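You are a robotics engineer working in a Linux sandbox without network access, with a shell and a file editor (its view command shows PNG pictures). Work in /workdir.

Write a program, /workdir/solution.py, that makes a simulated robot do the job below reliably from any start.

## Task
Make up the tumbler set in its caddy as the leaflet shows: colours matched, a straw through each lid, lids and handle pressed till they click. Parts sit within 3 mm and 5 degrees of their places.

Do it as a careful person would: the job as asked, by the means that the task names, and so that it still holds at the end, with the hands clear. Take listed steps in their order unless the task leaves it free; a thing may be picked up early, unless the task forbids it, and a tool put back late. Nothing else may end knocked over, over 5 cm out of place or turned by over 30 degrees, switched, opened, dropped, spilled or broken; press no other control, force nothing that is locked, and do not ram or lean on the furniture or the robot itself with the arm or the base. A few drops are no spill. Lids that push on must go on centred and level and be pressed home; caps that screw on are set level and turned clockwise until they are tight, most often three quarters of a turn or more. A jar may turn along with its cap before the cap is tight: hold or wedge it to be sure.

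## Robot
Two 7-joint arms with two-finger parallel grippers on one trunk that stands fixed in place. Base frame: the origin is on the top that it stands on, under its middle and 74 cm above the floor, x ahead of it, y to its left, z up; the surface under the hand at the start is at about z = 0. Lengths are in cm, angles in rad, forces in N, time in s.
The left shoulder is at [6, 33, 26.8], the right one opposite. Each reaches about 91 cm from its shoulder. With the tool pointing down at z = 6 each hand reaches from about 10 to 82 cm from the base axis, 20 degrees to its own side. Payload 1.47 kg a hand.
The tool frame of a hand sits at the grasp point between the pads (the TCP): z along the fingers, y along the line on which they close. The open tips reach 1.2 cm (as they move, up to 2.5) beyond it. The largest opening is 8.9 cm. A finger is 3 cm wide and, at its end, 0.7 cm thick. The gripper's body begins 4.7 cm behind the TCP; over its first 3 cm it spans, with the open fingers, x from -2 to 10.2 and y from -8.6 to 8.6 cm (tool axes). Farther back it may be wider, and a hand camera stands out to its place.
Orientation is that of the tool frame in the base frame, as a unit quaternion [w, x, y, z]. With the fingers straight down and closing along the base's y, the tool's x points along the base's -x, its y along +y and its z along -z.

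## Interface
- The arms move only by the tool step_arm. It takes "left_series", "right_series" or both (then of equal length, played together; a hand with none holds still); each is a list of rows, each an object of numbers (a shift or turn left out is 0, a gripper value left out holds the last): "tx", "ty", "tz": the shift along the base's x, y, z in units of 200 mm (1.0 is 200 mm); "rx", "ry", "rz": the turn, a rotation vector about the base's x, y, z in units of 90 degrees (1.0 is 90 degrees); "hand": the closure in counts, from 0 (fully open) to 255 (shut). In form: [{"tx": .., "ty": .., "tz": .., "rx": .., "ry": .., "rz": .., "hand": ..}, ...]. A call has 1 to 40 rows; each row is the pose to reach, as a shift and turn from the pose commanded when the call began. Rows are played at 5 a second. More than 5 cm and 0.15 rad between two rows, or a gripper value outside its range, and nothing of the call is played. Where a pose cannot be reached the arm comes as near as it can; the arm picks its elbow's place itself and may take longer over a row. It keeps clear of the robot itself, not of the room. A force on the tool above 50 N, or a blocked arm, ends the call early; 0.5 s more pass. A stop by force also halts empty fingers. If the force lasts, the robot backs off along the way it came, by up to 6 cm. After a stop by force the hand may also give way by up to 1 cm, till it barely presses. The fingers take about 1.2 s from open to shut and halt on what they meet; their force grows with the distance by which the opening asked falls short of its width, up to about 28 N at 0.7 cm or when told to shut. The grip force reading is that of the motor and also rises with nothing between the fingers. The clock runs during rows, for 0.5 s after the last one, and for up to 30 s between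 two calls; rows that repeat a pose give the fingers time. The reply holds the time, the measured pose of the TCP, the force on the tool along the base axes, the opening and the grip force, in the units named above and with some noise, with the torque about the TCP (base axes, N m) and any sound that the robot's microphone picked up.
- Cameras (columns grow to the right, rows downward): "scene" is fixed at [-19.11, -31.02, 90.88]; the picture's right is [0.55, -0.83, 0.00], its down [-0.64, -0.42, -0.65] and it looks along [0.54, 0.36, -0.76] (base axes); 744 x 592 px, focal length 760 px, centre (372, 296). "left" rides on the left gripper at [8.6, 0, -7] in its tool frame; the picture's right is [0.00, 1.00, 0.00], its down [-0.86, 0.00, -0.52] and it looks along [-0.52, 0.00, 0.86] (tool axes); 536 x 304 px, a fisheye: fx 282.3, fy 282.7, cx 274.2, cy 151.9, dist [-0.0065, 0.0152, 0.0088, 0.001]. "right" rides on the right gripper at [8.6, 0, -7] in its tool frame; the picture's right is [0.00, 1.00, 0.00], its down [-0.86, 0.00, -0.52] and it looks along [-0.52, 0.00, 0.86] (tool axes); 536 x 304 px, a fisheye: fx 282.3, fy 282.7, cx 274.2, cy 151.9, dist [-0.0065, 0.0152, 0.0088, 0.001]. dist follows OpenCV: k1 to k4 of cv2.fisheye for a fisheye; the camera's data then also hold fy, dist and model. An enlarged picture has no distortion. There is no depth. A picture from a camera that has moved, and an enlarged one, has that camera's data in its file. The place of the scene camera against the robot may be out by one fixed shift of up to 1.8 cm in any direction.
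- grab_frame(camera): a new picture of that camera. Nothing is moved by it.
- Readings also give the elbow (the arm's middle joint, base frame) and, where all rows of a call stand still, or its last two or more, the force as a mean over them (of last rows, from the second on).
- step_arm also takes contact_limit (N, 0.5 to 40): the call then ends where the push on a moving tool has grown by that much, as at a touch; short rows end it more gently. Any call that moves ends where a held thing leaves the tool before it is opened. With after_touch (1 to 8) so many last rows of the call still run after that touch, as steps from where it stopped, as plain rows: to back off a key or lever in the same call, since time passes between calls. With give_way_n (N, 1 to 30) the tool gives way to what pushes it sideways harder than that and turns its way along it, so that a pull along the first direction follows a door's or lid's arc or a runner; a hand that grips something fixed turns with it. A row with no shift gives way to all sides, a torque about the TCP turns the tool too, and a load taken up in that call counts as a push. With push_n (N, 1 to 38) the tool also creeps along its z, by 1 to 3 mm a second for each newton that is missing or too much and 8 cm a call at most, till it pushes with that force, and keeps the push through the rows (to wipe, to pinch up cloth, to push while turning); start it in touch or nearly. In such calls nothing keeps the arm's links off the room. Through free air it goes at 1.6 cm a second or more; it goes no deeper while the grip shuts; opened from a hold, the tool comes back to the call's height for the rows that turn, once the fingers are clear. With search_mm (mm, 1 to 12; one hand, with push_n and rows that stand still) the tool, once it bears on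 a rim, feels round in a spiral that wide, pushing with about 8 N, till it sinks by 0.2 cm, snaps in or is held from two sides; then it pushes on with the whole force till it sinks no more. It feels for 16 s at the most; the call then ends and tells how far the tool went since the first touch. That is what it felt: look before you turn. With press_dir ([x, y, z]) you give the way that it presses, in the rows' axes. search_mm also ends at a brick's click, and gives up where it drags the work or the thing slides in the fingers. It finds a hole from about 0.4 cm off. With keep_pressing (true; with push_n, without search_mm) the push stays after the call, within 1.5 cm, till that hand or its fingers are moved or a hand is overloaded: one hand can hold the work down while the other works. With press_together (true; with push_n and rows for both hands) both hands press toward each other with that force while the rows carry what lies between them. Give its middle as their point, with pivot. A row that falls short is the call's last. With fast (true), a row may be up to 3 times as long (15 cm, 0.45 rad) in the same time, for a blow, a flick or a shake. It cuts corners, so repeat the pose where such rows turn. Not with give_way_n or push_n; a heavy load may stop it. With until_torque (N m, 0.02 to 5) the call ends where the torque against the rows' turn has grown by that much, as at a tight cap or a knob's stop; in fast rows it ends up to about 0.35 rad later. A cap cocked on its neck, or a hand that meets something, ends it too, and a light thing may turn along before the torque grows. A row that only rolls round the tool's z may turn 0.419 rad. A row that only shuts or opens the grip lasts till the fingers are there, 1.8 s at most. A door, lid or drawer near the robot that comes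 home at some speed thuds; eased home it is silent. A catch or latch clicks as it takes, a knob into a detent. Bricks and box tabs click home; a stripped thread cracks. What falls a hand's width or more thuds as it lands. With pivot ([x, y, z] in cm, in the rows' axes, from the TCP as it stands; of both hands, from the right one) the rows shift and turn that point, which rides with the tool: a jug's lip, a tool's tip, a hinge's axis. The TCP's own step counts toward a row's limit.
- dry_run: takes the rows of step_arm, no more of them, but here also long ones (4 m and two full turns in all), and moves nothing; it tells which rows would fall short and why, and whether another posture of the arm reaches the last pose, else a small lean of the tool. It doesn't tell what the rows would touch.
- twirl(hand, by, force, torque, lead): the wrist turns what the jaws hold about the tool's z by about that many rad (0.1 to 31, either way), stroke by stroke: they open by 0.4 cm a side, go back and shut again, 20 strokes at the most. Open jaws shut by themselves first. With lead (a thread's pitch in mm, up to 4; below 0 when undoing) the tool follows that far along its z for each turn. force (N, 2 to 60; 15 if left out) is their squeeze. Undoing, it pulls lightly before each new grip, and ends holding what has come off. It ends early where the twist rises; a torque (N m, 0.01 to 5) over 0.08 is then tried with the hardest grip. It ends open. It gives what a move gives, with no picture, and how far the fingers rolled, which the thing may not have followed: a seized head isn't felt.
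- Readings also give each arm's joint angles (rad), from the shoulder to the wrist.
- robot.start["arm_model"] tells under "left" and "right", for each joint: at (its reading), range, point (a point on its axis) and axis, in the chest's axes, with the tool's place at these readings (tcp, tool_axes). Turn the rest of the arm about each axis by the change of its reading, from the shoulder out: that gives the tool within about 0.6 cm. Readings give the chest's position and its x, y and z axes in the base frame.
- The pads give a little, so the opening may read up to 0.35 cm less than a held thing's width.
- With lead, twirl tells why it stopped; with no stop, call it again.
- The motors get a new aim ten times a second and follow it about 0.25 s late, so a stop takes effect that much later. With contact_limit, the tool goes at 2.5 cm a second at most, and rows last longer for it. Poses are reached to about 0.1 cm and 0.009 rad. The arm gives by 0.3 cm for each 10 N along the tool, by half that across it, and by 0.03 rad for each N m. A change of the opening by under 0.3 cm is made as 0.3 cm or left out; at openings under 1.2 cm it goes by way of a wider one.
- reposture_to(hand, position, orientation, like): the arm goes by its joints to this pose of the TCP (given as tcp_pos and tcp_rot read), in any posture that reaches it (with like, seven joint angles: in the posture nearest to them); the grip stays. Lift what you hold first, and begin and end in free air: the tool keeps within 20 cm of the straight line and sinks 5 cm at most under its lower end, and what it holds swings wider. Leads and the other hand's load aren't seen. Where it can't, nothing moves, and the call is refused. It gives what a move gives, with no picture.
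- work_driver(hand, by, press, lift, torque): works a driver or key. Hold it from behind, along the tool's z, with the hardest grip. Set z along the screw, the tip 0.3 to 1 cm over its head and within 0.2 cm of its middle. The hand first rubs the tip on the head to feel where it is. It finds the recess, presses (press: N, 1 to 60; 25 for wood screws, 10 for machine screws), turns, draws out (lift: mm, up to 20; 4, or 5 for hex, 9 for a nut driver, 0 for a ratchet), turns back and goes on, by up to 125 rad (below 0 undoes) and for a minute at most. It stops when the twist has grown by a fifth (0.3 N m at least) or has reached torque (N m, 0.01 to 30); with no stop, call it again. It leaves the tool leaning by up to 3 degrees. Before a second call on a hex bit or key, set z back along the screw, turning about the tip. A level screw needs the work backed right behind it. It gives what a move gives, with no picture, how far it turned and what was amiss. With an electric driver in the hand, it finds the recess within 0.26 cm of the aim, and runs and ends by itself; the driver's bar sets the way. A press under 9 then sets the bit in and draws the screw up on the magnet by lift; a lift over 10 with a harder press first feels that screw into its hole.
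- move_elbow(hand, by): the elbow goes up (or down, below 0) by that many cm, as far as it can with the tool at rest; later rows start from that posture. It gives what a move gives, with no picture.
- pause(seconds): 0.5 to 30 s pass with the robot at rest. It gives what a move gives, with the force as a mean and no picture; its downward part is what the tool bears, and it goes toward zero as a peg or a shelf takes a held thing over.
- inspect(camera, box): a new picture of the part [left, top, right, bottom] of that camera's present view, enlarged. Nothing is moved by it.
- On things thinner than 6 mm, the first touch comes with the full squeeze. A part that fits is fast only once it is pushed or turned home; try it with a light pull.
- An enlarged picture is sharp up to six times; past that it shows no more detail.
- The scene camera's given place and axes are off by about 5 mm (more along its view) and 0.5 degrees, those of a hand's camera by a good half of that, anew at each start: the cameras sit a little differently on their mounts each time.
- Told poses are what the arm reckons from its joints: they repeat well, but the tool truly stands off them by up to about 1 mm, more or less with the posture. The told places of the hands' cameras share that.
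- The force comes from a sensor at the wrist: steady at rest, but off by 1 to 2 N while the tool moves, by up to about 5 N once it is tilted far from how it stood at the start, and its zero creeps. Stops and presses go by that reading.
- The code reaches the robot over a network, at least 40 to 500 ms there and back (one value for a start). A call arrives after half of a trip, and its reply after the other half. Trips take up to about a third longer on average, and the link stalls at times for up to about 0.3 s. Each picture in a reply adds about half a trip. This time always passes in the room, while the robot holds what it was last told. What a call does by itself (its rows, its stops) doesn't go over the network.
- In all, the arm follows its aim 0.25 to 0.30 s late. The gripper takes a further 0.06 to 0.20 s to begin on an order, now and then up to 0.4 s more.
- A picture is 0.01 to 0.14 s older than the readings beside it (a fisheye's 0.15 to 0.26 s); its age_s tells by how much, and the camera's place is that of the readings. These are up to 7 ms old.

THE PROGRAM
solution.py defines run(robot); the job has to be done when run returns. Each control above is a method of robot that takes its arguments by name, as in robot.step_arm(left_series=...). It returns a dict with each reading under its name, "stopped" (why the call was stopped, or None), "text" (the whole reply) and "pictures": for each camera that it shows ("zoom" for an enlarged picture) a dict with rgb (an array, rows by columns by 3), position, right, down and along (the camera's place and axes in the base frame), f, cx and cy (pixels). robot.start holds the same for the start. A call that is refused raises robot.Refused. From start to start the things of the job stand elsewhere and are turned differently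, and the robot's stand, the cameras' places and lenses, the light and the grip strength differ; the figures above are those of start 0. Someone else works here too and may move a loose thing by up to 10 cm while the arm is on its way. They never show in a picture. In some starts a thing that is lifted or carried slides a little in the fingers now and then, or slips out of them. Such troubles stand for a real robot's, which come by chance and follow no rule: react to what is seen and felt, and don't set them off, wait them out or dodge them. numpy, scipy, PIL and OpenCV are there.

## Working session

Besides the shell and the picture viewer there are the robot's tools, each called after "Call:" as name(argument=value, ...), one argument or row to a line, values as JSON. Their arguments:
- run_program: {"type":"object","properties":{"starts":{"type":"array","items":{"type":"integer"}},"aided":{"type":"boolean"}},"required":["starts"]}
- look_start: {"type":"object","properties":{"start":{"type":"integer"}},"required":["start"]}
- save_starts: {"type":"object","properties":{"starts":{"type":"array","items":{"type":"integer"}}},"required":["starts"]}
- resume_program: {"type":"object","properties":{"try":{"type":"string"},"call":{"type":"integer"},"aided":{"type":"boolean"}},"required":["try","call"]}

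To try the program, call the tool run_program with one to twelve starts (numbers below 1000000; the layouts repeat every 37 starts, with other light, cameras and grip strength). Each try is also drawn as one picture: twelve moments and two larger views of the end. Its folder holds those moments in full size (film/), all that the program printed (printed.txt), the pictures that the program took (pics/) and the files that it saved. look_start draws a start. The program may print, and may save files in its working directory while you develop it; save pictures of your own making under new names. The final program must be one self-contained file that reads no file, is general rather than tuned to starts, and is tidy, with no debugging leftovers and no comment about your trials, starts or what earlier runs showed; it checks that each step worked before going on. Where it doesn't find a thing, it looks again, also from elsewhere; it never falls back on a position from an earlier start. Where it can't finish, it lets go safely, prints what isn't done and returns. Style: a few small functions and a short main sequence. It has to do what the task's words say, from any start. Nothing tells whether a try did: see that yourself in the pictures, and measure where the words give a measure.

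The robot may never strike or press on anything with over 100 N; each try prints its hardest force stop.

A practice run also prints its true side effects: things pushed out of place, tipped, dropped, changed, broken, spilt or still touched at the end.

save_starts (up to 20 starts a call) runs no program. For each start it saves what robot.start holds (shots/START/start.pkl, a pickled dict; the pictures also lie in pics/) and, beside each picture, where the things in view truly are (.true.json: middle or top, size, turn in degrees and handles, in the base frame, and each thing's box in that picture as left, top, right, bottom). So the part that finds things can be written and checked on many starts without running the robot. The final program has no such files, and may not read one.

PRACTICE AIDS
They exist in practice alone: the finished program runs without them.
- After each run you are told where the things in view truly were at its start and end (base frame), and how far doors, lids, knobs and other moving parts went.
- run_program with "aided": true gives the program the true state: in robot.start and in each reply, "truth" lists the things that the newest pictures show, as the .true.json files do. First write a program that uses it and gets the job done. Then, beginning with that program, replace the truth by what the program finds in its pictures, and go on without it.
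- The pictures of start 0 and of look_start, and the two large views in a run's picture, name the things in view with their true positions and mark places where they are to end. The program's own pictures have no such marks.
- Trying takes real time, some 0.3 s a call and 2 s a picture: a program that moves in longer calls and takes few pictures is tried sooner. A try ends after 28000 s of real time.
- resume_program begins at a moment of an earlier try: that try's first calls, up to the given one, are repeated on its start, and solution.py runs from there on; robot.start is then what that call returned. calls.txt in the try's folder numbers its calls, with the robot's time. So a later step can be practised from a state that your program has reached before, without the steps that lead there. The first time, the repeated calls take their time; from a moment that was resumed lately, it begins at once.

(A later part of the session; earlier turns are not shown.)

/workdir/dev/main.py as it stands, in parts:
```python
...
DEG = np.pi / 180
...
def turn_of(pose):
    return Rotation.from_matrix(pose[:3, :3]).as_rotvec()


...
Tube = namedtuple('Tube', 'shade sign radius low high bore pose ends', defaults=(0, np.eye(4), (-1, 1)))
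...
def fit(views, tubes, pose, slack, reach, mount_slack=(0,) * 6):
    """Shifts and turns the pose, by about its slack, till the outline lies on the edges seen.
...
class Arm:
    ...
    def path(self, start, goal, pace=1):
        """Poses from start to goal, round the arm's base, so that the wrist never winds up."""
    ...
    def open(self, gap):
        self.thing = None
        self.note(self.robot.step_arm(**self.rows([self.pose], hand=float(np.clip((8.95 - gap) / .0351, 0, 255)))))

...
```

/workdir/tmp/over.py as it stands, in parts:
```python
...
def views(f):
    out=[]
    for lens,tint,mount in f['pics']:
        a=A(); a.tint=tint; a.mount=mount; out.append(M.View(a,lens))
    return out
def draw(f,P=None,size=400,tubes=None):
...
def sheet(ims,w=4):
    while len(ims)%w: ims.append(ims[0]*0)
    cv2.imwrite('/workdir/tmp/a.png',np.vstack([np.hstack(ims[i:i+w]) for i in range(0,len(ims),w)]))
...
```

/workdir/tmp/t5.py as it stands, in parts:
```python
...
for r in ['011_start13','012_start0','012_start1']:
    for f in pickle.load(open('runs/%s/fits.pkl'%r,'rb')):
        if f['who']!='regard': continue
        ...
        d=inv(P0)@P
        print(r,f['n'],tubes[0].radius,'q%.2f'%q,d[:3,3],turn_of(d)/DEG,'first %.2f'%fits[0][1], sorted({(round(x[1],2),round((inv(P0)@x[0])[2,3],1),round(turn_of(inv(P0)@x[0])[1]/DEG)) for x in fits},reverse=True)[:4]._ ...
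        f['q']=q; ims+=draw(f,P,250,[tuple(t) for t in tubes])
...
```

```bash
cd /workdir && grep -E "fit#.*(hand_over)|held handle" -B1 runs/016_start*/log.txt | grep -v "^--" | cut -c1-170; cat > tmp/t6.py <<'E'
import sys,pickle,numpy as np
sys.path.insert(0,'/workdir/tmp'); from over import *
ims=[]
for r in sys.argv[1:]:
    F=pickle.load(open(r+'/fits.pkl','rb'))
    a=[f for f in F if f['who']=='hand_over'][-1]; b=[f for f in F if f['who']=='regard'][-1]
    ims+=draw(a,size=450)+draw(b,size=450)
sheet(ims,4)
E
python tmp/t6.py runs/016_start{0,1,3,4,5,7}
```

```text
runs/016_start0/log.txt- 315   632 hand_over right
runs/016_start0/log.txt: 321   641   fit#45 hand_over q0.55 d[-0.09  0.1  -0.01] t[ 0.8  1.1 -1. ] -> [ 33.02 -11.19  29.11]
runs/016_start0/log.txt- 333   663   fit#48 regard q0.86 d[-0.05  0.04 -0.08] t[-0.2 -0.5  0. ] -> [19.12 15.75 41.84]
runs/016_start0/log.txt: 333   663     held handle truth-est [-0.09 -0.13 -0.04] tilt 1 est 1.0
runs/016_start1/log.txt- 352   768     click at [32.98 12.03 57.72] F [ 0.1 -0.2  0.5]
runs/016_start1/log.txt: 354   769   fit#48 hand_over q0.51 d[-0.39  0.02  0.  ] t[-0.4  1.4  6.7] -> [33.34 -9.02 28.75]
runs/016_start1/log.txt- 364   787   fit#51 regard q0.90 d[0.01 0.04 0.21] t[-0.2  1.1 -0. ] -> [34.99  9.46 41.62]
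runs/016_start1/log.txt: 364   787     held handle truth-est [ 0.06 -0.09  0.08] tilt 1 est 0.8
runs/016_start3/log.txt- 307   663     click at [32.98 13.93 54.64] F [-0.1  0.   0.1]
runs/016_start3/log.txt: 309   664   fit#45 hand_over q0.63 d[-0.11 -0.07 -0.03] t[-0.3  0.4 -1.9] -> [ 33.13 -11.28  29.19]
runs/016_start3/log.txt- 321   687   fit#48 regard q0.86 d[-0.02 -0.03 -0.16] t[ 0.  -0.4 -0. ] -> [35.19  4.06 41.9 ]
runs/016_start3/log.txt: 321   687     held handle truth-est [-0.05  0.05 -0.03] tilt 1 est 0.5
runs/016_start4/log.txt- 345   722     click at [32.99 14.14 54.73] F [-1.6 -0.1  0.4]
runs/016_start4/log.txt: 347   723   fit#48 hand_over q0.57 d[ 0.56  0.21 -0.16] t[-0.   0.  12.4] -> [ 33.15 -11.56  29.61]
runs/016_start4/log.txt- 358   742   fit#51 regard q0.89 d[ 0.01 -0.01 -0.24] t[ 0.1  0.  -0. ] -> [34.76 -7.   41.99]
runs/016_start4/log.txt: 358   742     held handle truth-est [ 0.07  0.13 -0.52] tilt 0 est 0.6
runs/016_start5/log.txt- 350   711     click at [32.95 15.01 55.35] F [0.4 0.9 0.6]
runs/016_start5/log.txt: 352   712   fit#48 hand_over q0.79 d[ 0.01 -0.17 -0.11] t[-0.1 -1.4  4.3] -> [ 33.16 -10.63  30.18]
runs/016_start5/log.txt- 363   731   fit#51 regard q0.82 d[-0.01  0.05 -0.2 ] t[-0.1 -0.5  0. ] -> [30.68 12.33 42.03]
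runs/016_start5/log.txt: 363   731     held handle truth-est [ 0.    0.06 -0.4 ] tilt 0 est 0.5
runs/016_start5/log.txt- 373   746   fit#54 regard q0.87 d[ 0.01  0.02 -0.04] t[ 0.1 -0.   0. ] -> [30.98 12.62 41.65]
runs/016_start5/log.txt: 373   746     held handle truth-est [-0.    0.09 -0.42] tilt 0 est 0.0
runs/016_start7/log.txt- 298   566 hand_over left
runs/016_start7/log.txt: 305   579   fit#45 hand_over q0.69 d[-0.32 -0.1  -0.05] t[ 0.2  0.2 -1.4] -> [32.94 11.43 29.48]
runs/016_start7/log.txt- 315   596   fit#48 regard q0.88 d[-0.01  0.02  0.21] t[0.1 0.2 0. ] -> [37.94  2.22 41.58]
runs/016_start7/log.txt: 315   596     held handle truth-est [0.02 0.19 0.09] tilt 0 est 1.0
```

View /workdir/tmp/a.png

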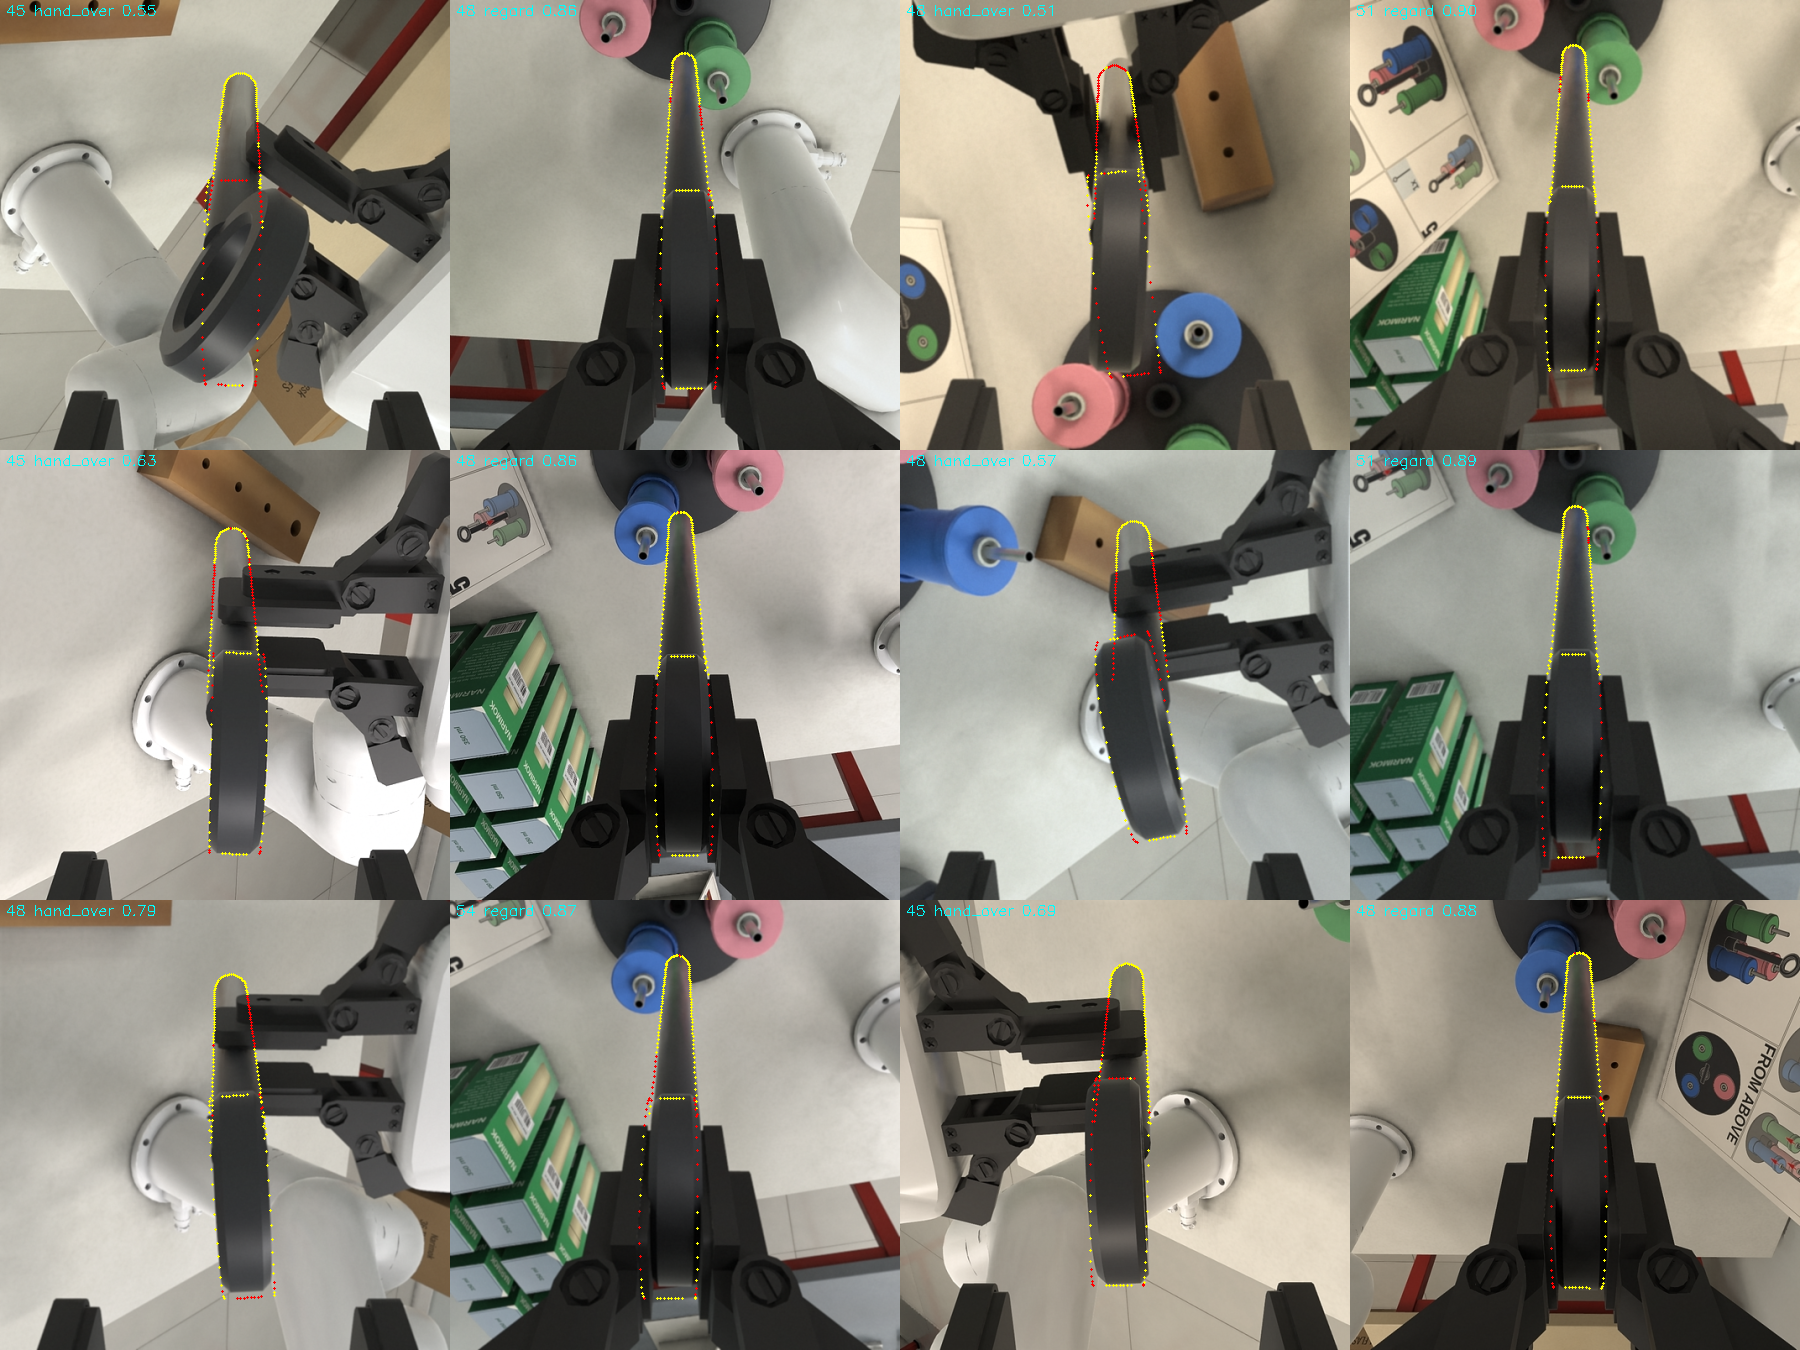

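```bash
cd /workdir && cat > tmp/t6.py <<'E'
import sys,pickle,numpy as np
sys.path.insert(0,'/workdir/tmp'); from over import *
ims=[]
for r in sys.argv[1:]:
    F=pickle.load(open(r+'/fits.pkl','rb'))
    a=[f for f in F if f['who']=='pick'][-1]
    ims+=draw(a,size=450)
sheet(ims,3)
E
python tmp/t6.py runs/016_start{0,1,3,4,5,7}; sed -n '/pick handle/,/place/p' runs/016_start0/log.txt | cut -c1-160; grep "fit.*survey" runs/016_start*/log.txt | cut -c1-160
```

```text
 305   608 pick handle
 311   622   fit#44 pick q0.58 d[-0.32  0.11  0.04] t[-0.2  0.2 -1.5] -> [ 40.   -33.59   0.64]
 313   629     seize right None [ 39.15 -21.55   3.03] roll 75 tilt [-0.16  0.17  0.  ] gap 1.59 F [-0.7 -0.1  0.3]
 315   632 hand_over right
 321   641   fit#45 hand_over q0.55 d[-0.09  0.1  -0.01] t[ 0.8  1.1 -1. ] -> [ 33.02 -11.19  29.11]
 323   647     seize left None [33.03  4.2  44.49] roll 81 tilt [-37.75  25.41  -0.  ] gap 1.2 F [-1.3 -1.5  2.6]
 327   657 place left
runs/016_start0/log.txt:  56   106   fit#4 survey q0.46 d[ 0.48  0.1  -0.12] t[-1.  -1.2 37. ] -> [ 39.91 -33.63   0.32]
runs/016_start1/log.txt:  54   116   fit#4 survey q0.45 d[ 0.34  0.07 -0.14] t[-1.7  0.8 76.3] -> [ 44.55 -23.56   0.43]
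runs/016_start1/log.txt: 195   429   fit#24 survey q0.48 d[ 0.31 -0.4  -0.21] t[-1.6  0.7 75.8] -> [ 44.52 -23.58   0.44]
runs/016_start2/log.txt:  56   104   fit#4 survey q0.51 d[-0.01 -0.28  0.39] t[  0.3   0.3 171.2] -> [ 42.58 -26.22   0.81]
runs/016_start2/log.txt: 209   273   fit#14 survey q0.47 d[0.17 0.18 0.16] t[  0.1   0.2 172.3] -> [ 42.59 -26.22   0.63]
runs/016_start2/log.txt: 317   353   fit#16 survey q0.52 d[ 0.05 -0.26  0.38] t[  0.3   0.4 173.1] -> [ 42.59 -26.22   0.75]
runs/016_start2/log.txt: 425   432   fit#18 survey q0.53 d[-0.02 -0.27  0.38] t[  0.4   0.4 172.2] -> [ 42.59 -26.22   0.82]
runs/016_start3/log.txt:  54   109   fit#4 survey q0.48 d[ 0.23  0.51 -0.05] t[ 0.4 -0.9  5.4] -> [ 12.14 -23.14   0.57]
runs/016_start4/log.txt:  54   105   fit#4 survey q0.50 d[ 0.07 -0.35  0.06] t[-0.5  0.6  1.9] -> [ 43.65 -22.93   0.73]
runs/016_start4/log.txt: 150   319   fit#19 survey q0.46 d[ 0.26 -0.16  0.53] t[ -0.1   0.7 166.7] -> [ 43.67 -22.94   0.54]
runs/016_start5/log.txt:  56   105   fit#4 survey q0.53 d[ 0.02 -0.36  0.17] t[-0.3  0.4  4.7] -> [30.11 -5.91  0.78]
runs/016_start5/log.txt: 193   390   fit#24 survey q0.50 d[-0.12 -0.33  0.15] t[-0.4  0.9  1.5] -> [30.15 -5.91  0.92]
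runs/016_start7/log.txt:  55   102   fit#4 survey q0.56 d[0.2  0.41 0.35] t[-0.3 -0.4 -6.2] -> [ 24.96 -14.57   0.6 ]
```

View /workdir/tmp/a.png

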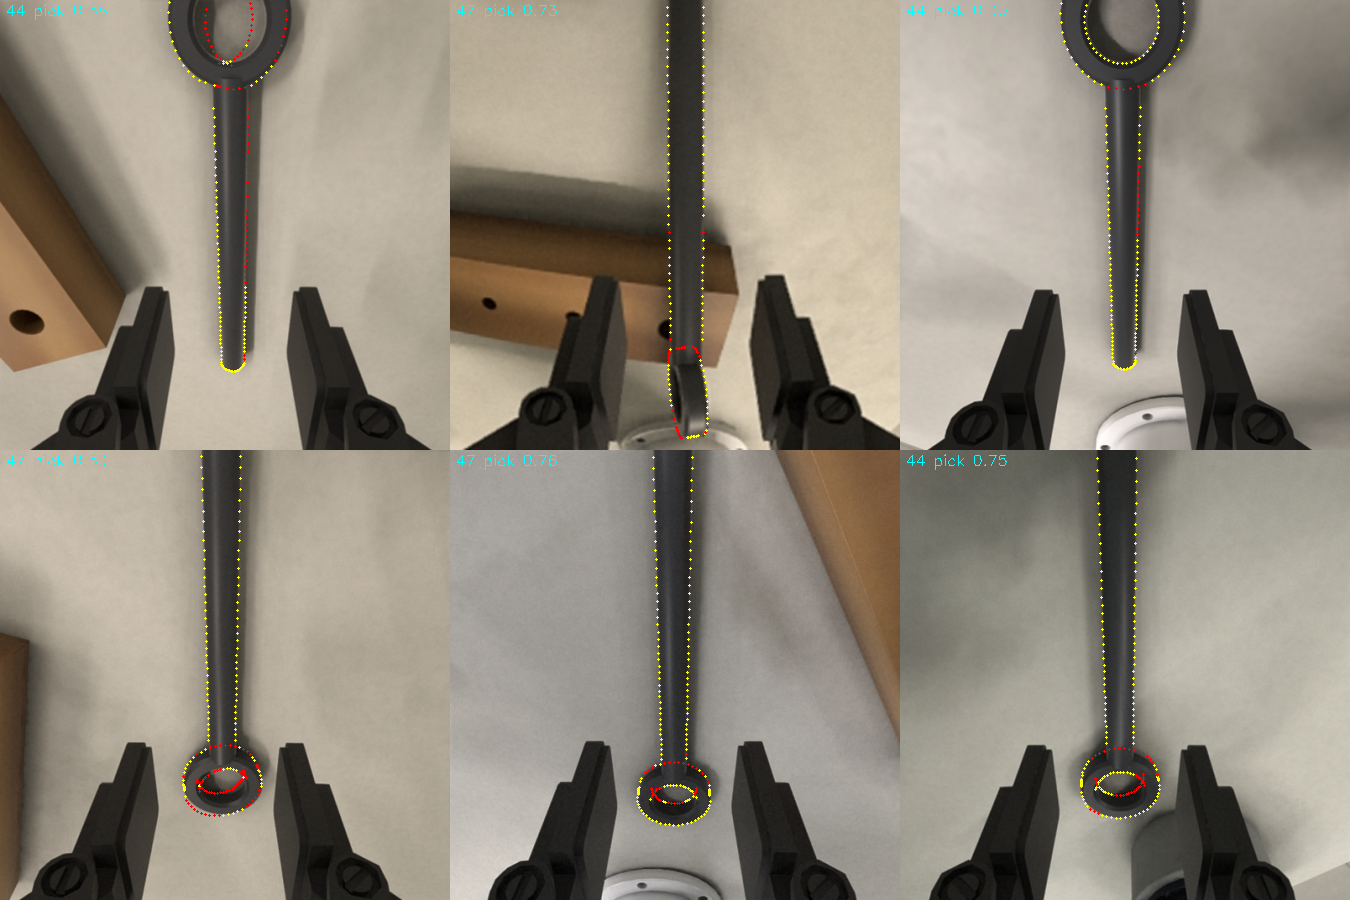

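```bash
cd /workdir && for s in 0 1 2 3 4 5 7; do echo "== $s"; grep -E "regard" runs/016_start$s/log.txt | sed -E 's/.*regard (q[0-9.]+) d\[ *([^ ]+) +([^ ]+) +([^ ]+) *\] t\[ *([^ ]+) +([^ ]+).*/\1:\4,\6/' | tr '\n' ' '; echo; grep -E "touch" runs/016_start$s/log.txt | sed -E 's/.*True \[ *[^ ]+ +[^ ]+ +([^ ]+) *\].*/\1/' | tr '\n' ' '; echo;  grep -E "confirm" runs/016_start$s/log.txt | sed -E 's/.*confirm (q[0-9.]+).*/\1/' | tr '\n' ' '; echo; grep -E "fit.*(pick|place)" runs/016_start$s/log.txt | sed -E 's/.*(pick|place) (q[0-9.]+).*/\2/' | tr '\n' ' '; echo; done
```

```text
== 0
q0.69:-0.11,-0.2 q0.66:0.05,0.2 q0.71:-0.12,-0.2 q0.96:-0.02,-0.1 q0.96:-0.7,-0.2 q0.97:-0.06,-0.2 q0.82:0.07,-0.5 q0.97:0.1,-0.4 q0.84:0.09,-0.6 q0.86:-0.08,-0.5 
11.82 12.18 11.68 15.33 16.22 13.92 16.26 14.63 16.23 17.87 17.71 17.64 23.13 26.24 
q0.78 q0.76 q0.78 q0.95 q0.90 q0.72 q0.88 q0.88 q0.87 q0.48 q0.47 q0.53 q0.75 q0.46 
q0.89 q0.83 q0.87 q0.89 q0.90 q0.91 q0.89 q0.85 q0.97 q0.71 q0.96 q0.67 q0.72 q0.98 q0.73 q0.97 q0.72 q0.99 q0.58 q0.81 
== 1
q0.67:-0.03,-0. q0.67:-0.06,-0.1 q0.72:-0.04,-0.1 q0.89:-0.03,-0.1 q1.00:0.11,0. q0.99:-0.08,-0.2 q0.79:-0.15,-0.9 q0.83:-0.09,-0.6 q0.81:-0.08,-0.7 q0.90:0.21,1.1 
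11.55 11.56 11.65 14.9 16.2 15.14 16.22 14.87 16.21 17.65 17.72 17.68 22.75 26.21 
q0.82 q0.78 q0.80 q0.83 q0.89 q0.94 q0.88 q0.89 q0.88 q0.48 q0.49 q0.51 q0.68 q0.70 
q0.88 q0.96 q0.91 q0.83 q0.91 q0.93 q0.98 q0.93 q0.96 q1.00 q0.86 q0.97 q0.92 q0.68 q0.95 q0.82 q0.96 q0.70 q0.98 q0.73 q0.91 
== 2
q0.73:-0.07,-0.3 q0.71:-0.09,-0.4 
11.64 11.64 
q0.85 q0.77 
q0.90 q0.91 q0.90 q0.79 
== 3
q0.55:0.09,0.5 q0.72:-0.02,-0.4 q0.71:0.02,-0. q0.97:-0.03,-0.1 q0.88:0.09,-0.2 q0.96:-0.03,-0.2 q0.97:0.09,1.1 q0.98:0.05,0.6 q0.95:0.09,0.9 q0.86:-0.16,-0.4 
11.64 11.53 11.55 14.61 16.26 14.58 16.26 14.55 16.25 17.75 17.67 17.65 22.37 26.23 
q0.81 q0.79 q0.75 q0.94 q0.88 q0.71 q0.84 q0.87 q0.87 q0.49 q0.47 q0.50 q0.68 q0.75 
q0.92 q0.90 q0.92 q0.86 q0.94 q0.81 q0.96 q0.71 q0.91 q0.78 q0.94 q0.75 q0.73 q0.97 q0.68 q0.97 q0.69 q0.97 q0.90 q0.98 
== 4
q0.73:-0.1,-0. q0.75:-0.16,-0.4 q0.70:-0.12,-0.1 q0.97:-0.12,-0.2 q0.87:0.15,-1.7 q0.78:0.16,-0.2 q0.95:0.16,0.7 q0.96:0.1,1.3 q0.93:0.17,0.2 q0.89:-0.24,0. 
11.63 11.65 11.63 14.96 16.25 14.9 16.25 14.61 16.22 17.77 17.67 17.79 22.82 26.21 
q0.82 q0.84 q0.77 q0.89 q0.89 q0.87 q0.86 q0.89 q0.89 q0.48 q0.47 q0.52 q0.72 q0.46 
q0.91 q0.97 q0.90 q0.81 q0.90 q0.83 q0.98 q0.97 q0.79 q0.99 q0.98 q0.96 q0.60 q0.76 q0.97 q0.76 q0.97 q0.74 q0.96 q0.59 q0.77 
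== 5
q0.64:0.02,0.4 q0.57:-0.31,-0.5 q0.51:-0.29,-0.6 q0.60:-0.19,-0.1 q0.92:0.05,-1.7 q0.76:0.07,-0.2 q0.96:0.09,0.4 q0.81:0.09,0.5 q0.94:0.05,0.6 q0.82:-0.2,-0.5 q0.87:-0.04,-0. 
11.56 11.62 11.61 14.89 16.17 14.89 16.17 14.63 16.17 17.8 17.64 17.77 26.12 22.86 26.15 
q0.79 q0.75 q0.79 q0.94 q0.89 q0.88 q0.83 q0.91 q0.89 q0.53 q0.50 q0.48 q0.57 q0.59 
q0.91 q0.87 q0.88 q0.90 q0.86 q0.80 q0.99 q0.82 q0.99 q0.98 q0.98 q0.96 q0.61 q0.76 q0.97 q0.77 q0.97 q0.79 q0.97 q0.76 q0.96 q0.92 
== 7
q0.68:-0.08,-0.1 q0.62:-0.1,-0.3 q0.68:-0.07,-0.3 q0.97:-0.1,-0.2 q0.97:-0.09,-0.1 q0.98:-0.08,-0.2 q0.90:0.07,0.9 q0.69:0.03,0.7 q0.87:0.06,1.2 q0.88:0.21,0.2 
11.66 11.59 11.7 14.94 16.22 14.58 16.23 14.04 16.25 17.72 17.78 17.75 22.7 26.23 
q0.77 q0.83 q0.75 q0.90 q0.90 q0.90 q0.88 q0.86 q0.90 q0.50 q0.48 q0.51 q0.74 q0.52 
q0.90 q0.88 q0.91 q0.81 q0.92 q0.80 q1.00 q0.91 q0.96 q0.72 q0.95 q0.72 q0.76 q0.98 q0.75 q0.96 q0.73 q0.94 q0.75 q0.77 
```

```bash
cd /workdir && sed -n '/pick green tumbler/,/pick blue lid/p' runs/016_start0/log.txt | grep -v dry | cut -c1-150; sed -n '/pick blue lid/,/pick pink straw/p' runs/016_start7/log.txt | cut -c1-150; grep dry runs/016_start{0,1,4,7}/log.txt | cut -c1-190
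```

```text
  78   153 pick green tumbler
  84   165   fit#9 pick q0.87 d[ 0.3  -0.13  0.  ] t[0. 0. 0.] -> [42.3  51.87  0.  ]
  86   172     seize left None [42.21 51.79 11.04] roll 2 tilt [ -0.19 -14.94  -0.  ] gap 4.8 F [0.  0.5 0.5]
  88   175 place left
  96   181   fit#10 place q0.89 d[0.06 0.01 0.  ] t[0. 0. 0.] -> [15.59 19.02  0.  ]
  97   181   fit#11 regard q0.66 d[-0.06  0.02  0.05] t[-0.1  0.2 -0. ] -> [ 9.13 11.38 30.84]
  97   181     held green tumbler truth-est [-0.05 -0.21 -0.41] tilt 2 est 0.7
 100   195     touch left True [15.54 18.97 12.18] roll 106 tilt [ -0.12 -14.91   0.  ] gap 4.8 F [0.2 0.6 0.7]
 103   198   fit#12 confirm q0.76 d[ 0.   -0.07  0.  ] t[0. 0. 0.] -> [15.64 19.06  0.6 ]
 103   198 pick blue tumbler
 109   209   fit#13 pick q0.90 d[-0.11 -0.21  0.  ] t[0. 0. 0.] -> [28.39 30.79  0.  ]
 111   216     seize left None [28.26 30.69 11.07] roll 6 tilt [-0.23  0.23 -0.  ] gap 4.96 F [-0.1  0.   0.6]
 113   218 place left
 116   222   fit#14 place q0.91 d[-0.1  0.   0. ] t[ 0.  0. -0.] -> [16.6   9.07  0.  ]
 117   222   fit#15 regard q0.71 d[-0.06  0.03 -0.12] t[-0.1 -0.2  0. ] -> [16.54 11.82 31.03]
 117   222     held blue tumbler truth-est [-0.05  0.01 -0.11] tilt 0 est 0.5
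 121   236     touch left True [16.67  9.13 11.68] roll -19 tilt [-0.41 -0.06 -0.  ] gap 4.96 F [-0.6  0.5  0.9]
 124   239   fit#16 confirm q0.78 d[-0.08  0.05  0.  ] t[ 0.  0. -0.] -> [16.68  9.12  0.6 ]
 124   239 pick pink lid
 132   257   fit#17 pick q0.89 d[-0.12 -0.04  0.  ] t[0. 0. 0.] -> [50.88 39.46  0.  ]
 134   264     seize left None [50.83 39.42  2.84] roll 37 tilt [  0.07 -29.87   0.  ] gap 5.8 F [ 0.3  0.  -0.2]
 136   267 place left
 139   271   fit#18 place q0.85 d[ 0.09 -0.    0.  ] t[ 0.  0. -0.] -> [24.8  14.95  0.6 ]
 140   271   fit#19 regard q0.96 d[-0.03  0.02 -0.02] t[-0.  -0.1 -0. ] -> [11.83 10.29 29.12]
 140   271     held pink lid truth-est [-0.02 -0.04  0.05] tilt 0 est 0.6
 143   283     touch left True [24.79 14.77 15.33] roll 64 tilt [ -0.38 -29.33   0.  ] gap 5.8 F [-0.1  0.8  2.4]
 146   286   fit#20 confirm q0.95 d[0.01 0.04 0.  ] t[ 0.  0. -0.] -> [24.81 15.   12.1 ]
 146   286 press pink lid
 153   302   fit#21 confirm q0.90 d[-0.02 -0.18  0.  ] t[ 0.  0. -0.] -> [24.8  14.77 12.1 ]
 156   312     touch right True [24.81 14.85 16.22] roll -3 tilt [-0.  0.  0.] gap 2.6 F [-0.5 -0.3  0.9]
 161   316 heard: snap
 161   316     click at [24.8  14.91 16.09] F [-1.3 -4.1 18.1]
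 162   317 pick green lid
 171   343   fit#22 pick q0.97 d[0.   0.23 0.  ] t[0. 0. 0.] -> [36.    2.73  0.  ]
 173   350     seize left None [35.86  2.69  2.33] roll 1 tilt [-0.19  0.17 -0.  ] gap 5.84 F [-0.1  0.5  0.6]
 175   353 place left
 178   356   fit#23 place q0.71 d[ 0.03 -0.01  0.  ] t[0. 0. 0.] -> [15.64 19.09  0.6 ]
 179   356   fit#24 regard q0.96 d[ 0.01  0.03 -0.7 ] t[-0.  -0.2  0. ] -> [13.06 22.95 29.64]
 179   356     held green lid truth-est [-0.01 -0.08 -0.01] tilt 1 est 0.0
 182   368     touch left True [15.67 19.16 13.92] roll 1 tilt [-0.2  -0.36  0.  ] gap 5.84 F [-0.1 -0.1  1.1]
 185   370   fit#25 confirm q0.72 d[ 0.11 -0.04  0.  ] t[0. 0. 0.] -> [15.61 19.21 12.1 ]
 185   370 press green lid
 190   375   fit#26 confirm q0.88 d[ 0.07 -0.06  0.  ] t[0. 0. 0.] -> [15.65 19.19 12.1 ]
 193   385     touch left True [15.66 19.23 16.26] roll -15 tilt [-0.03 -0.16 -0.  ] gap 2.56 F [-0.2  0.3  1.1]
 197   388 heard: snap
 197   388     click at [15.67 19.23 16.14] F [-2.8  0.6 16.6]
 198   390 pick blue lid
 183   347 pick blue lid
 189   361   fit#27 pick q0.95 d[-0.1  -0.04  0.  ] t[0. 0. 0.] -> [20.4   9.46  0.  ]
 191   367     seize left None [20.43  9.5   2.32] roll -1 tilt [ 0.1   0.06 -0.  ] gap 5.88 F [ 0.  -0.1 -0.2]
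 193   370 place left
 196   372   fit#28 place q0.72 d[0.02 0.02 0.  ] t[0. 0. 0.] -> [35.32 -1.68  0.6 ]
 197   372   fit#29 regard q0.98 d[-0.05 -0.   -0.08] t[ 0.  -0.2  0. ] -> [31.04  0.42 29.04]
 197   372     held blue lid truth-est [-0.05  0.19 -0.02] tilt 0 est 0.0
 200   384     touch left True [35.37 -1.71 14.04] roll 21 tilt [-0.05 -0.25 -0.  ] gap 5.84 F [-0.5  0.4  0.9]
 203   386   fit#30 confirm q0.86 d[-0.01 -0.05  0.  ] t[0. 0. 0.] -> [35.28 -1.65 12.1 ]
 203   386 press blue lid
 211   402   fit#31 confirm q0.90 d[ 0.07 -0.06  0.  ] t[0. 0. 0.] -> [35.23 -1.71 12.1 ]
 214   412     touch right True [35.32 -1.73 16.25] roll -1 tilt [ 0.06 -0.15 -0.  ] gap 2.6 F [0.1 0.1 0.9]
 218   415 heard: snap
 218   415     click at [35.31 -1.73 16.12] F [-1.1  0.7 15. ]
 219   416 pick pink straw
runs/016_start0/log.txt:  36    72 dry right hand would fall short: row 3, 4 (row 3: the arm would meet the other arm; short by 0.4 cm and 0.052 rad;
runs/016_start0/log.txt:  57   106 dry left hand would fall short: row 7, 8, 9, 10, 11 (row 7: the arm would meet the robot's body; short by 0.5 cm a
runs/016_start0/log.txt:  58   106 dry left hand would fall short: row 8, 9, 10, 11 (row 8: joint 1, 2 at its end (1 is at the shoulder); short by 0.
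runs/016_start0/log.txt:  89   175 dry left hand would fall short: row 10, 11 (row 10: the arm would meet the robot's body; short by 9.0 cm and 0.0 r
runs/016_start0/log.txt:  90   175 dry left hand would fall short: row 9, 10 (row 9: the arm would meet the robot's body; short by 9.0 cm and 0.0 rad
runs/016_start0/log.txt:  91   175 dry left hand would fall short: row 10, 11 (row 10: the arm would meet the robot's body; short by 1.6 cm and 0.0 r
runs/016_start0/log.txt:  92   175 dry left hand would fall short: row 8, 9, 10 (row 8: the arm would meet the robot's body; short by 1.1 cm and 0.0 
runs/016_start0/log.txt: 125   239 dry left hand would fall short: row 7, 8 (row 7: joint 2, 7 at its end (1 is at the shoulder); short by 0.3 cm and
runs/016_start1/log.txt:  55   116 dry left hand would fall short: row 7, 8, 9, 10 (row 7: the arm would meet the robot's body; short by 1.8 cm and 1
runs/016_start1/log.txt:  56   116 dry left hand would fall short: row 7, 8, 9, 10, 11 (row 7: the arm would meet the robot's body; short by 1.6 cm a
runs/016_start1/log.txt:  57   116 dry left hand would fall short: row 7, 8, 9, 10 (row 7: the arm would meet the robot's body; short by 2.0 cm and 1
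runs/016_start1/log.txt:  58   116 dry left hand would fall short: row 7, 8, 9, 10, 11 (row 7: the arm would meet the robot's body; short by 1.4 cm a
runs/016_start1/log.txt:  59   116 dry left hand would fall short: row 7, 8, 9, 10, 11, 12 (row 7: the arm would meet the robot's body; short by 1.3 
runs/016_start1/log.txt: 196   429 dry right hand would fall short: row 7, 8, 9, 10, 11 (row 7: joint 7 at its end (1 is at the shoulder); short by 0
runs/016_start1/log.txt: 197   429 dry right hand would fall short: row 7, 8, 9 (row 7: joint 7 at its end (1 is at the shoulder); short by 0.3 cm an
runs/016_start1/log.txt: 198   429 dry right hand would fall short: row 8, 9, 10, 11 (row 8: joint 7 at its end (1 is at the shoulder); short by 0.5 
runs/016_start4/log.txt: 152   327 dry left hand would fall short: row 7, 8, 9, 10 (row 7: joint 3, 7 at its end (1 is at the shoulder); short by 2.3
runs/016_start4/log.txt: 153   327 dry left hand would fall short: row 7, 8, 9, 10 (row 7: joint 3, 7 at its end (1 is at the shoulder); short by 1.9
runs/016_start7/log.txt:  56   102 dry left hand would fall short: row 8, 9, 10 (row 8: joint 2, 7 at its end (1 is at the shoulder); short by 0.7 cm
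runs/016_start7/log.txt:  57   102 dry left hand would fall short: row 7, 8, 9 (row 7: joint 2, 7 at its end (1 is at the shoulder); short by 1.0 cm 
runs/016_start7/log.txt:  58   102 dry left hand would fall short: row 7, 8, 9, 10 (row 7: the arm would meet the robot's body; short by 0.6 cm and 0
```

```bash
cd /workdir && cat > tmp/t7.py <<'E'
import sys,pickle,numpy as np
sys.path.insert(0,'/workdir/tmp'); from over import *
from main import *
np.set_printoptions(precision=2,suppress=True,linewidth=170)
ims=[]
for r,n in [('016_start0',11),('016_start0',24),('016_start5',10),('016_start5',14),('016_start3',7),('016_start5',27)]:
    F=pickle.load(open('runs/%s/fits.pkl'%r,'rb')); f=[f for f in F if f['n']>=n and f['who']=='regard'][0]
    tubes=[Tube(*t) for t in f['tubes']]; P0=f['pose'][0][1]; V=views(f)
    ims+=draw(f)
    for sl in ((.1, .05, .5, .004, .015, .004),(.3, .1, .5, .004, .03, .004)):
        fits=[fit(V,tubes,g,sl,re) for _,g,re in f['pose']]
        print(r,f['n'],sorted({(round(x[1],2),*(inv(P0)@x[0])[:3,3].round(1),round(turn_of(inv(P0)@x[0])[1]/DEG)) for x in fits},reverse=True)[:4].__repr__().replace('np.float64','').replace('(','').replace(')),',' |').replace(')',''))
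    P,f['q']=max(fits,key=lambda x:x[1]); ims+=draw(f,P)
sheet(ims,4)
E
python tmp/t7.py
```

```text
016_start0 11 [0.7, -0.1, 0.0, 0.1, 1, 0.66, -0.1, 0.0, 0.3, 1, 0.66, -0.1, 0.0, 0.0, 0, 0.66, -0.2, 0.0, 0.3, 1]
016_start0 11 [0.76, -0.1, 0.1, 0.2, 0, 0.75, -0.1, 0.1, 0.1, 0, 0.73, -0.1, 0.1, 0.1, 0, 0.73, -0.2, 0.1, 0.1, 1]
016_start0 24 [0.96, 0.0, 0.0, -0.7, 0, 0.96, 0.0, 0.0, -0.7, -2, 0.96, 0.0, 0.0, -0.7, -3, 0.8, 0.0, 0.0, -0.7, 1]
016_start0 24 [0.97, -0.0, 0.0, -0.6, -4, 0.97, -0.0, 0.0, -0.7, -2, 0.97, -0.0, 0.0, -0.7, -4, 0.96, 0.0, 0.1, -0.7, -1]
016_start5 11 [0.62, 0.0, 0.0, -0.3, -1, 0.6, 0.0, 0.0, -0.3, -1, 0.57, -0.0, 0.0, -0.3, -1, 0.54, 0.0, 0.0, -0.2, -1]
016_start5 11 [0.69, 0.1, 0.1, -0.4, -1, 0.69, -0.1, 0.1, -0.1, 0, 0.68, 0.0, 0.1, -0.3, -1, 0.68, -0.1, 0.1, -0.1, 0]
016_start5 15 [0.52, -0.0, 0.1, -0.3, -1, 0.51, -0.0, 0.1, -0.3, -1, 0.49, 0.0, 0.1, -0.3, -1, 0.48, -0.1, 0.1, -0.2, -1]
016_start5 15 [0.62, 0.1, 0.1, -0.4, -1, 0.61, 0.2, 0.1, -0.4, -2, 0.61, 0.0, 0.1, -0.3, -1, 0.6, 0.1, 0.1, -0.4, -2]
016_start3 7 [0.57, 0.0, -0.0, -0.1, -5, 0.56, -0.1, -0.0, -0.2, 2, 0.55, 0.1, -0.0, 0.1, 1, 0.53, -0.0, -0.0, -0.1, -5]
016_start3 7 [0.73, 0.3, -0.1, -0.1, 0, 0.72, 0.3, -0.1, -0.0, 0, 0.72, 0.2, -0.1, -0.0, 0, 0.71, 0.3, -0.1, -0.0, 0]
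016_start5 27 [0.93, -0.0, -0.0, 0.1, -3, 0.92, -0.0, -0.0, 0.1, -2, 0.92, -0.0, -0.0, 0.1, -3, 0.85, 0.0, -0.0, 0.0, 0]
016_start5 27 [0.98, 0.0, -0.1, 0.0, -2, 0.97, 0.1, -0.1, 0.0, -1, 0.97, 0.1, -0.1, 0.0, -2, 0.96, 0.1, -0.1, -0.0, -1]
```

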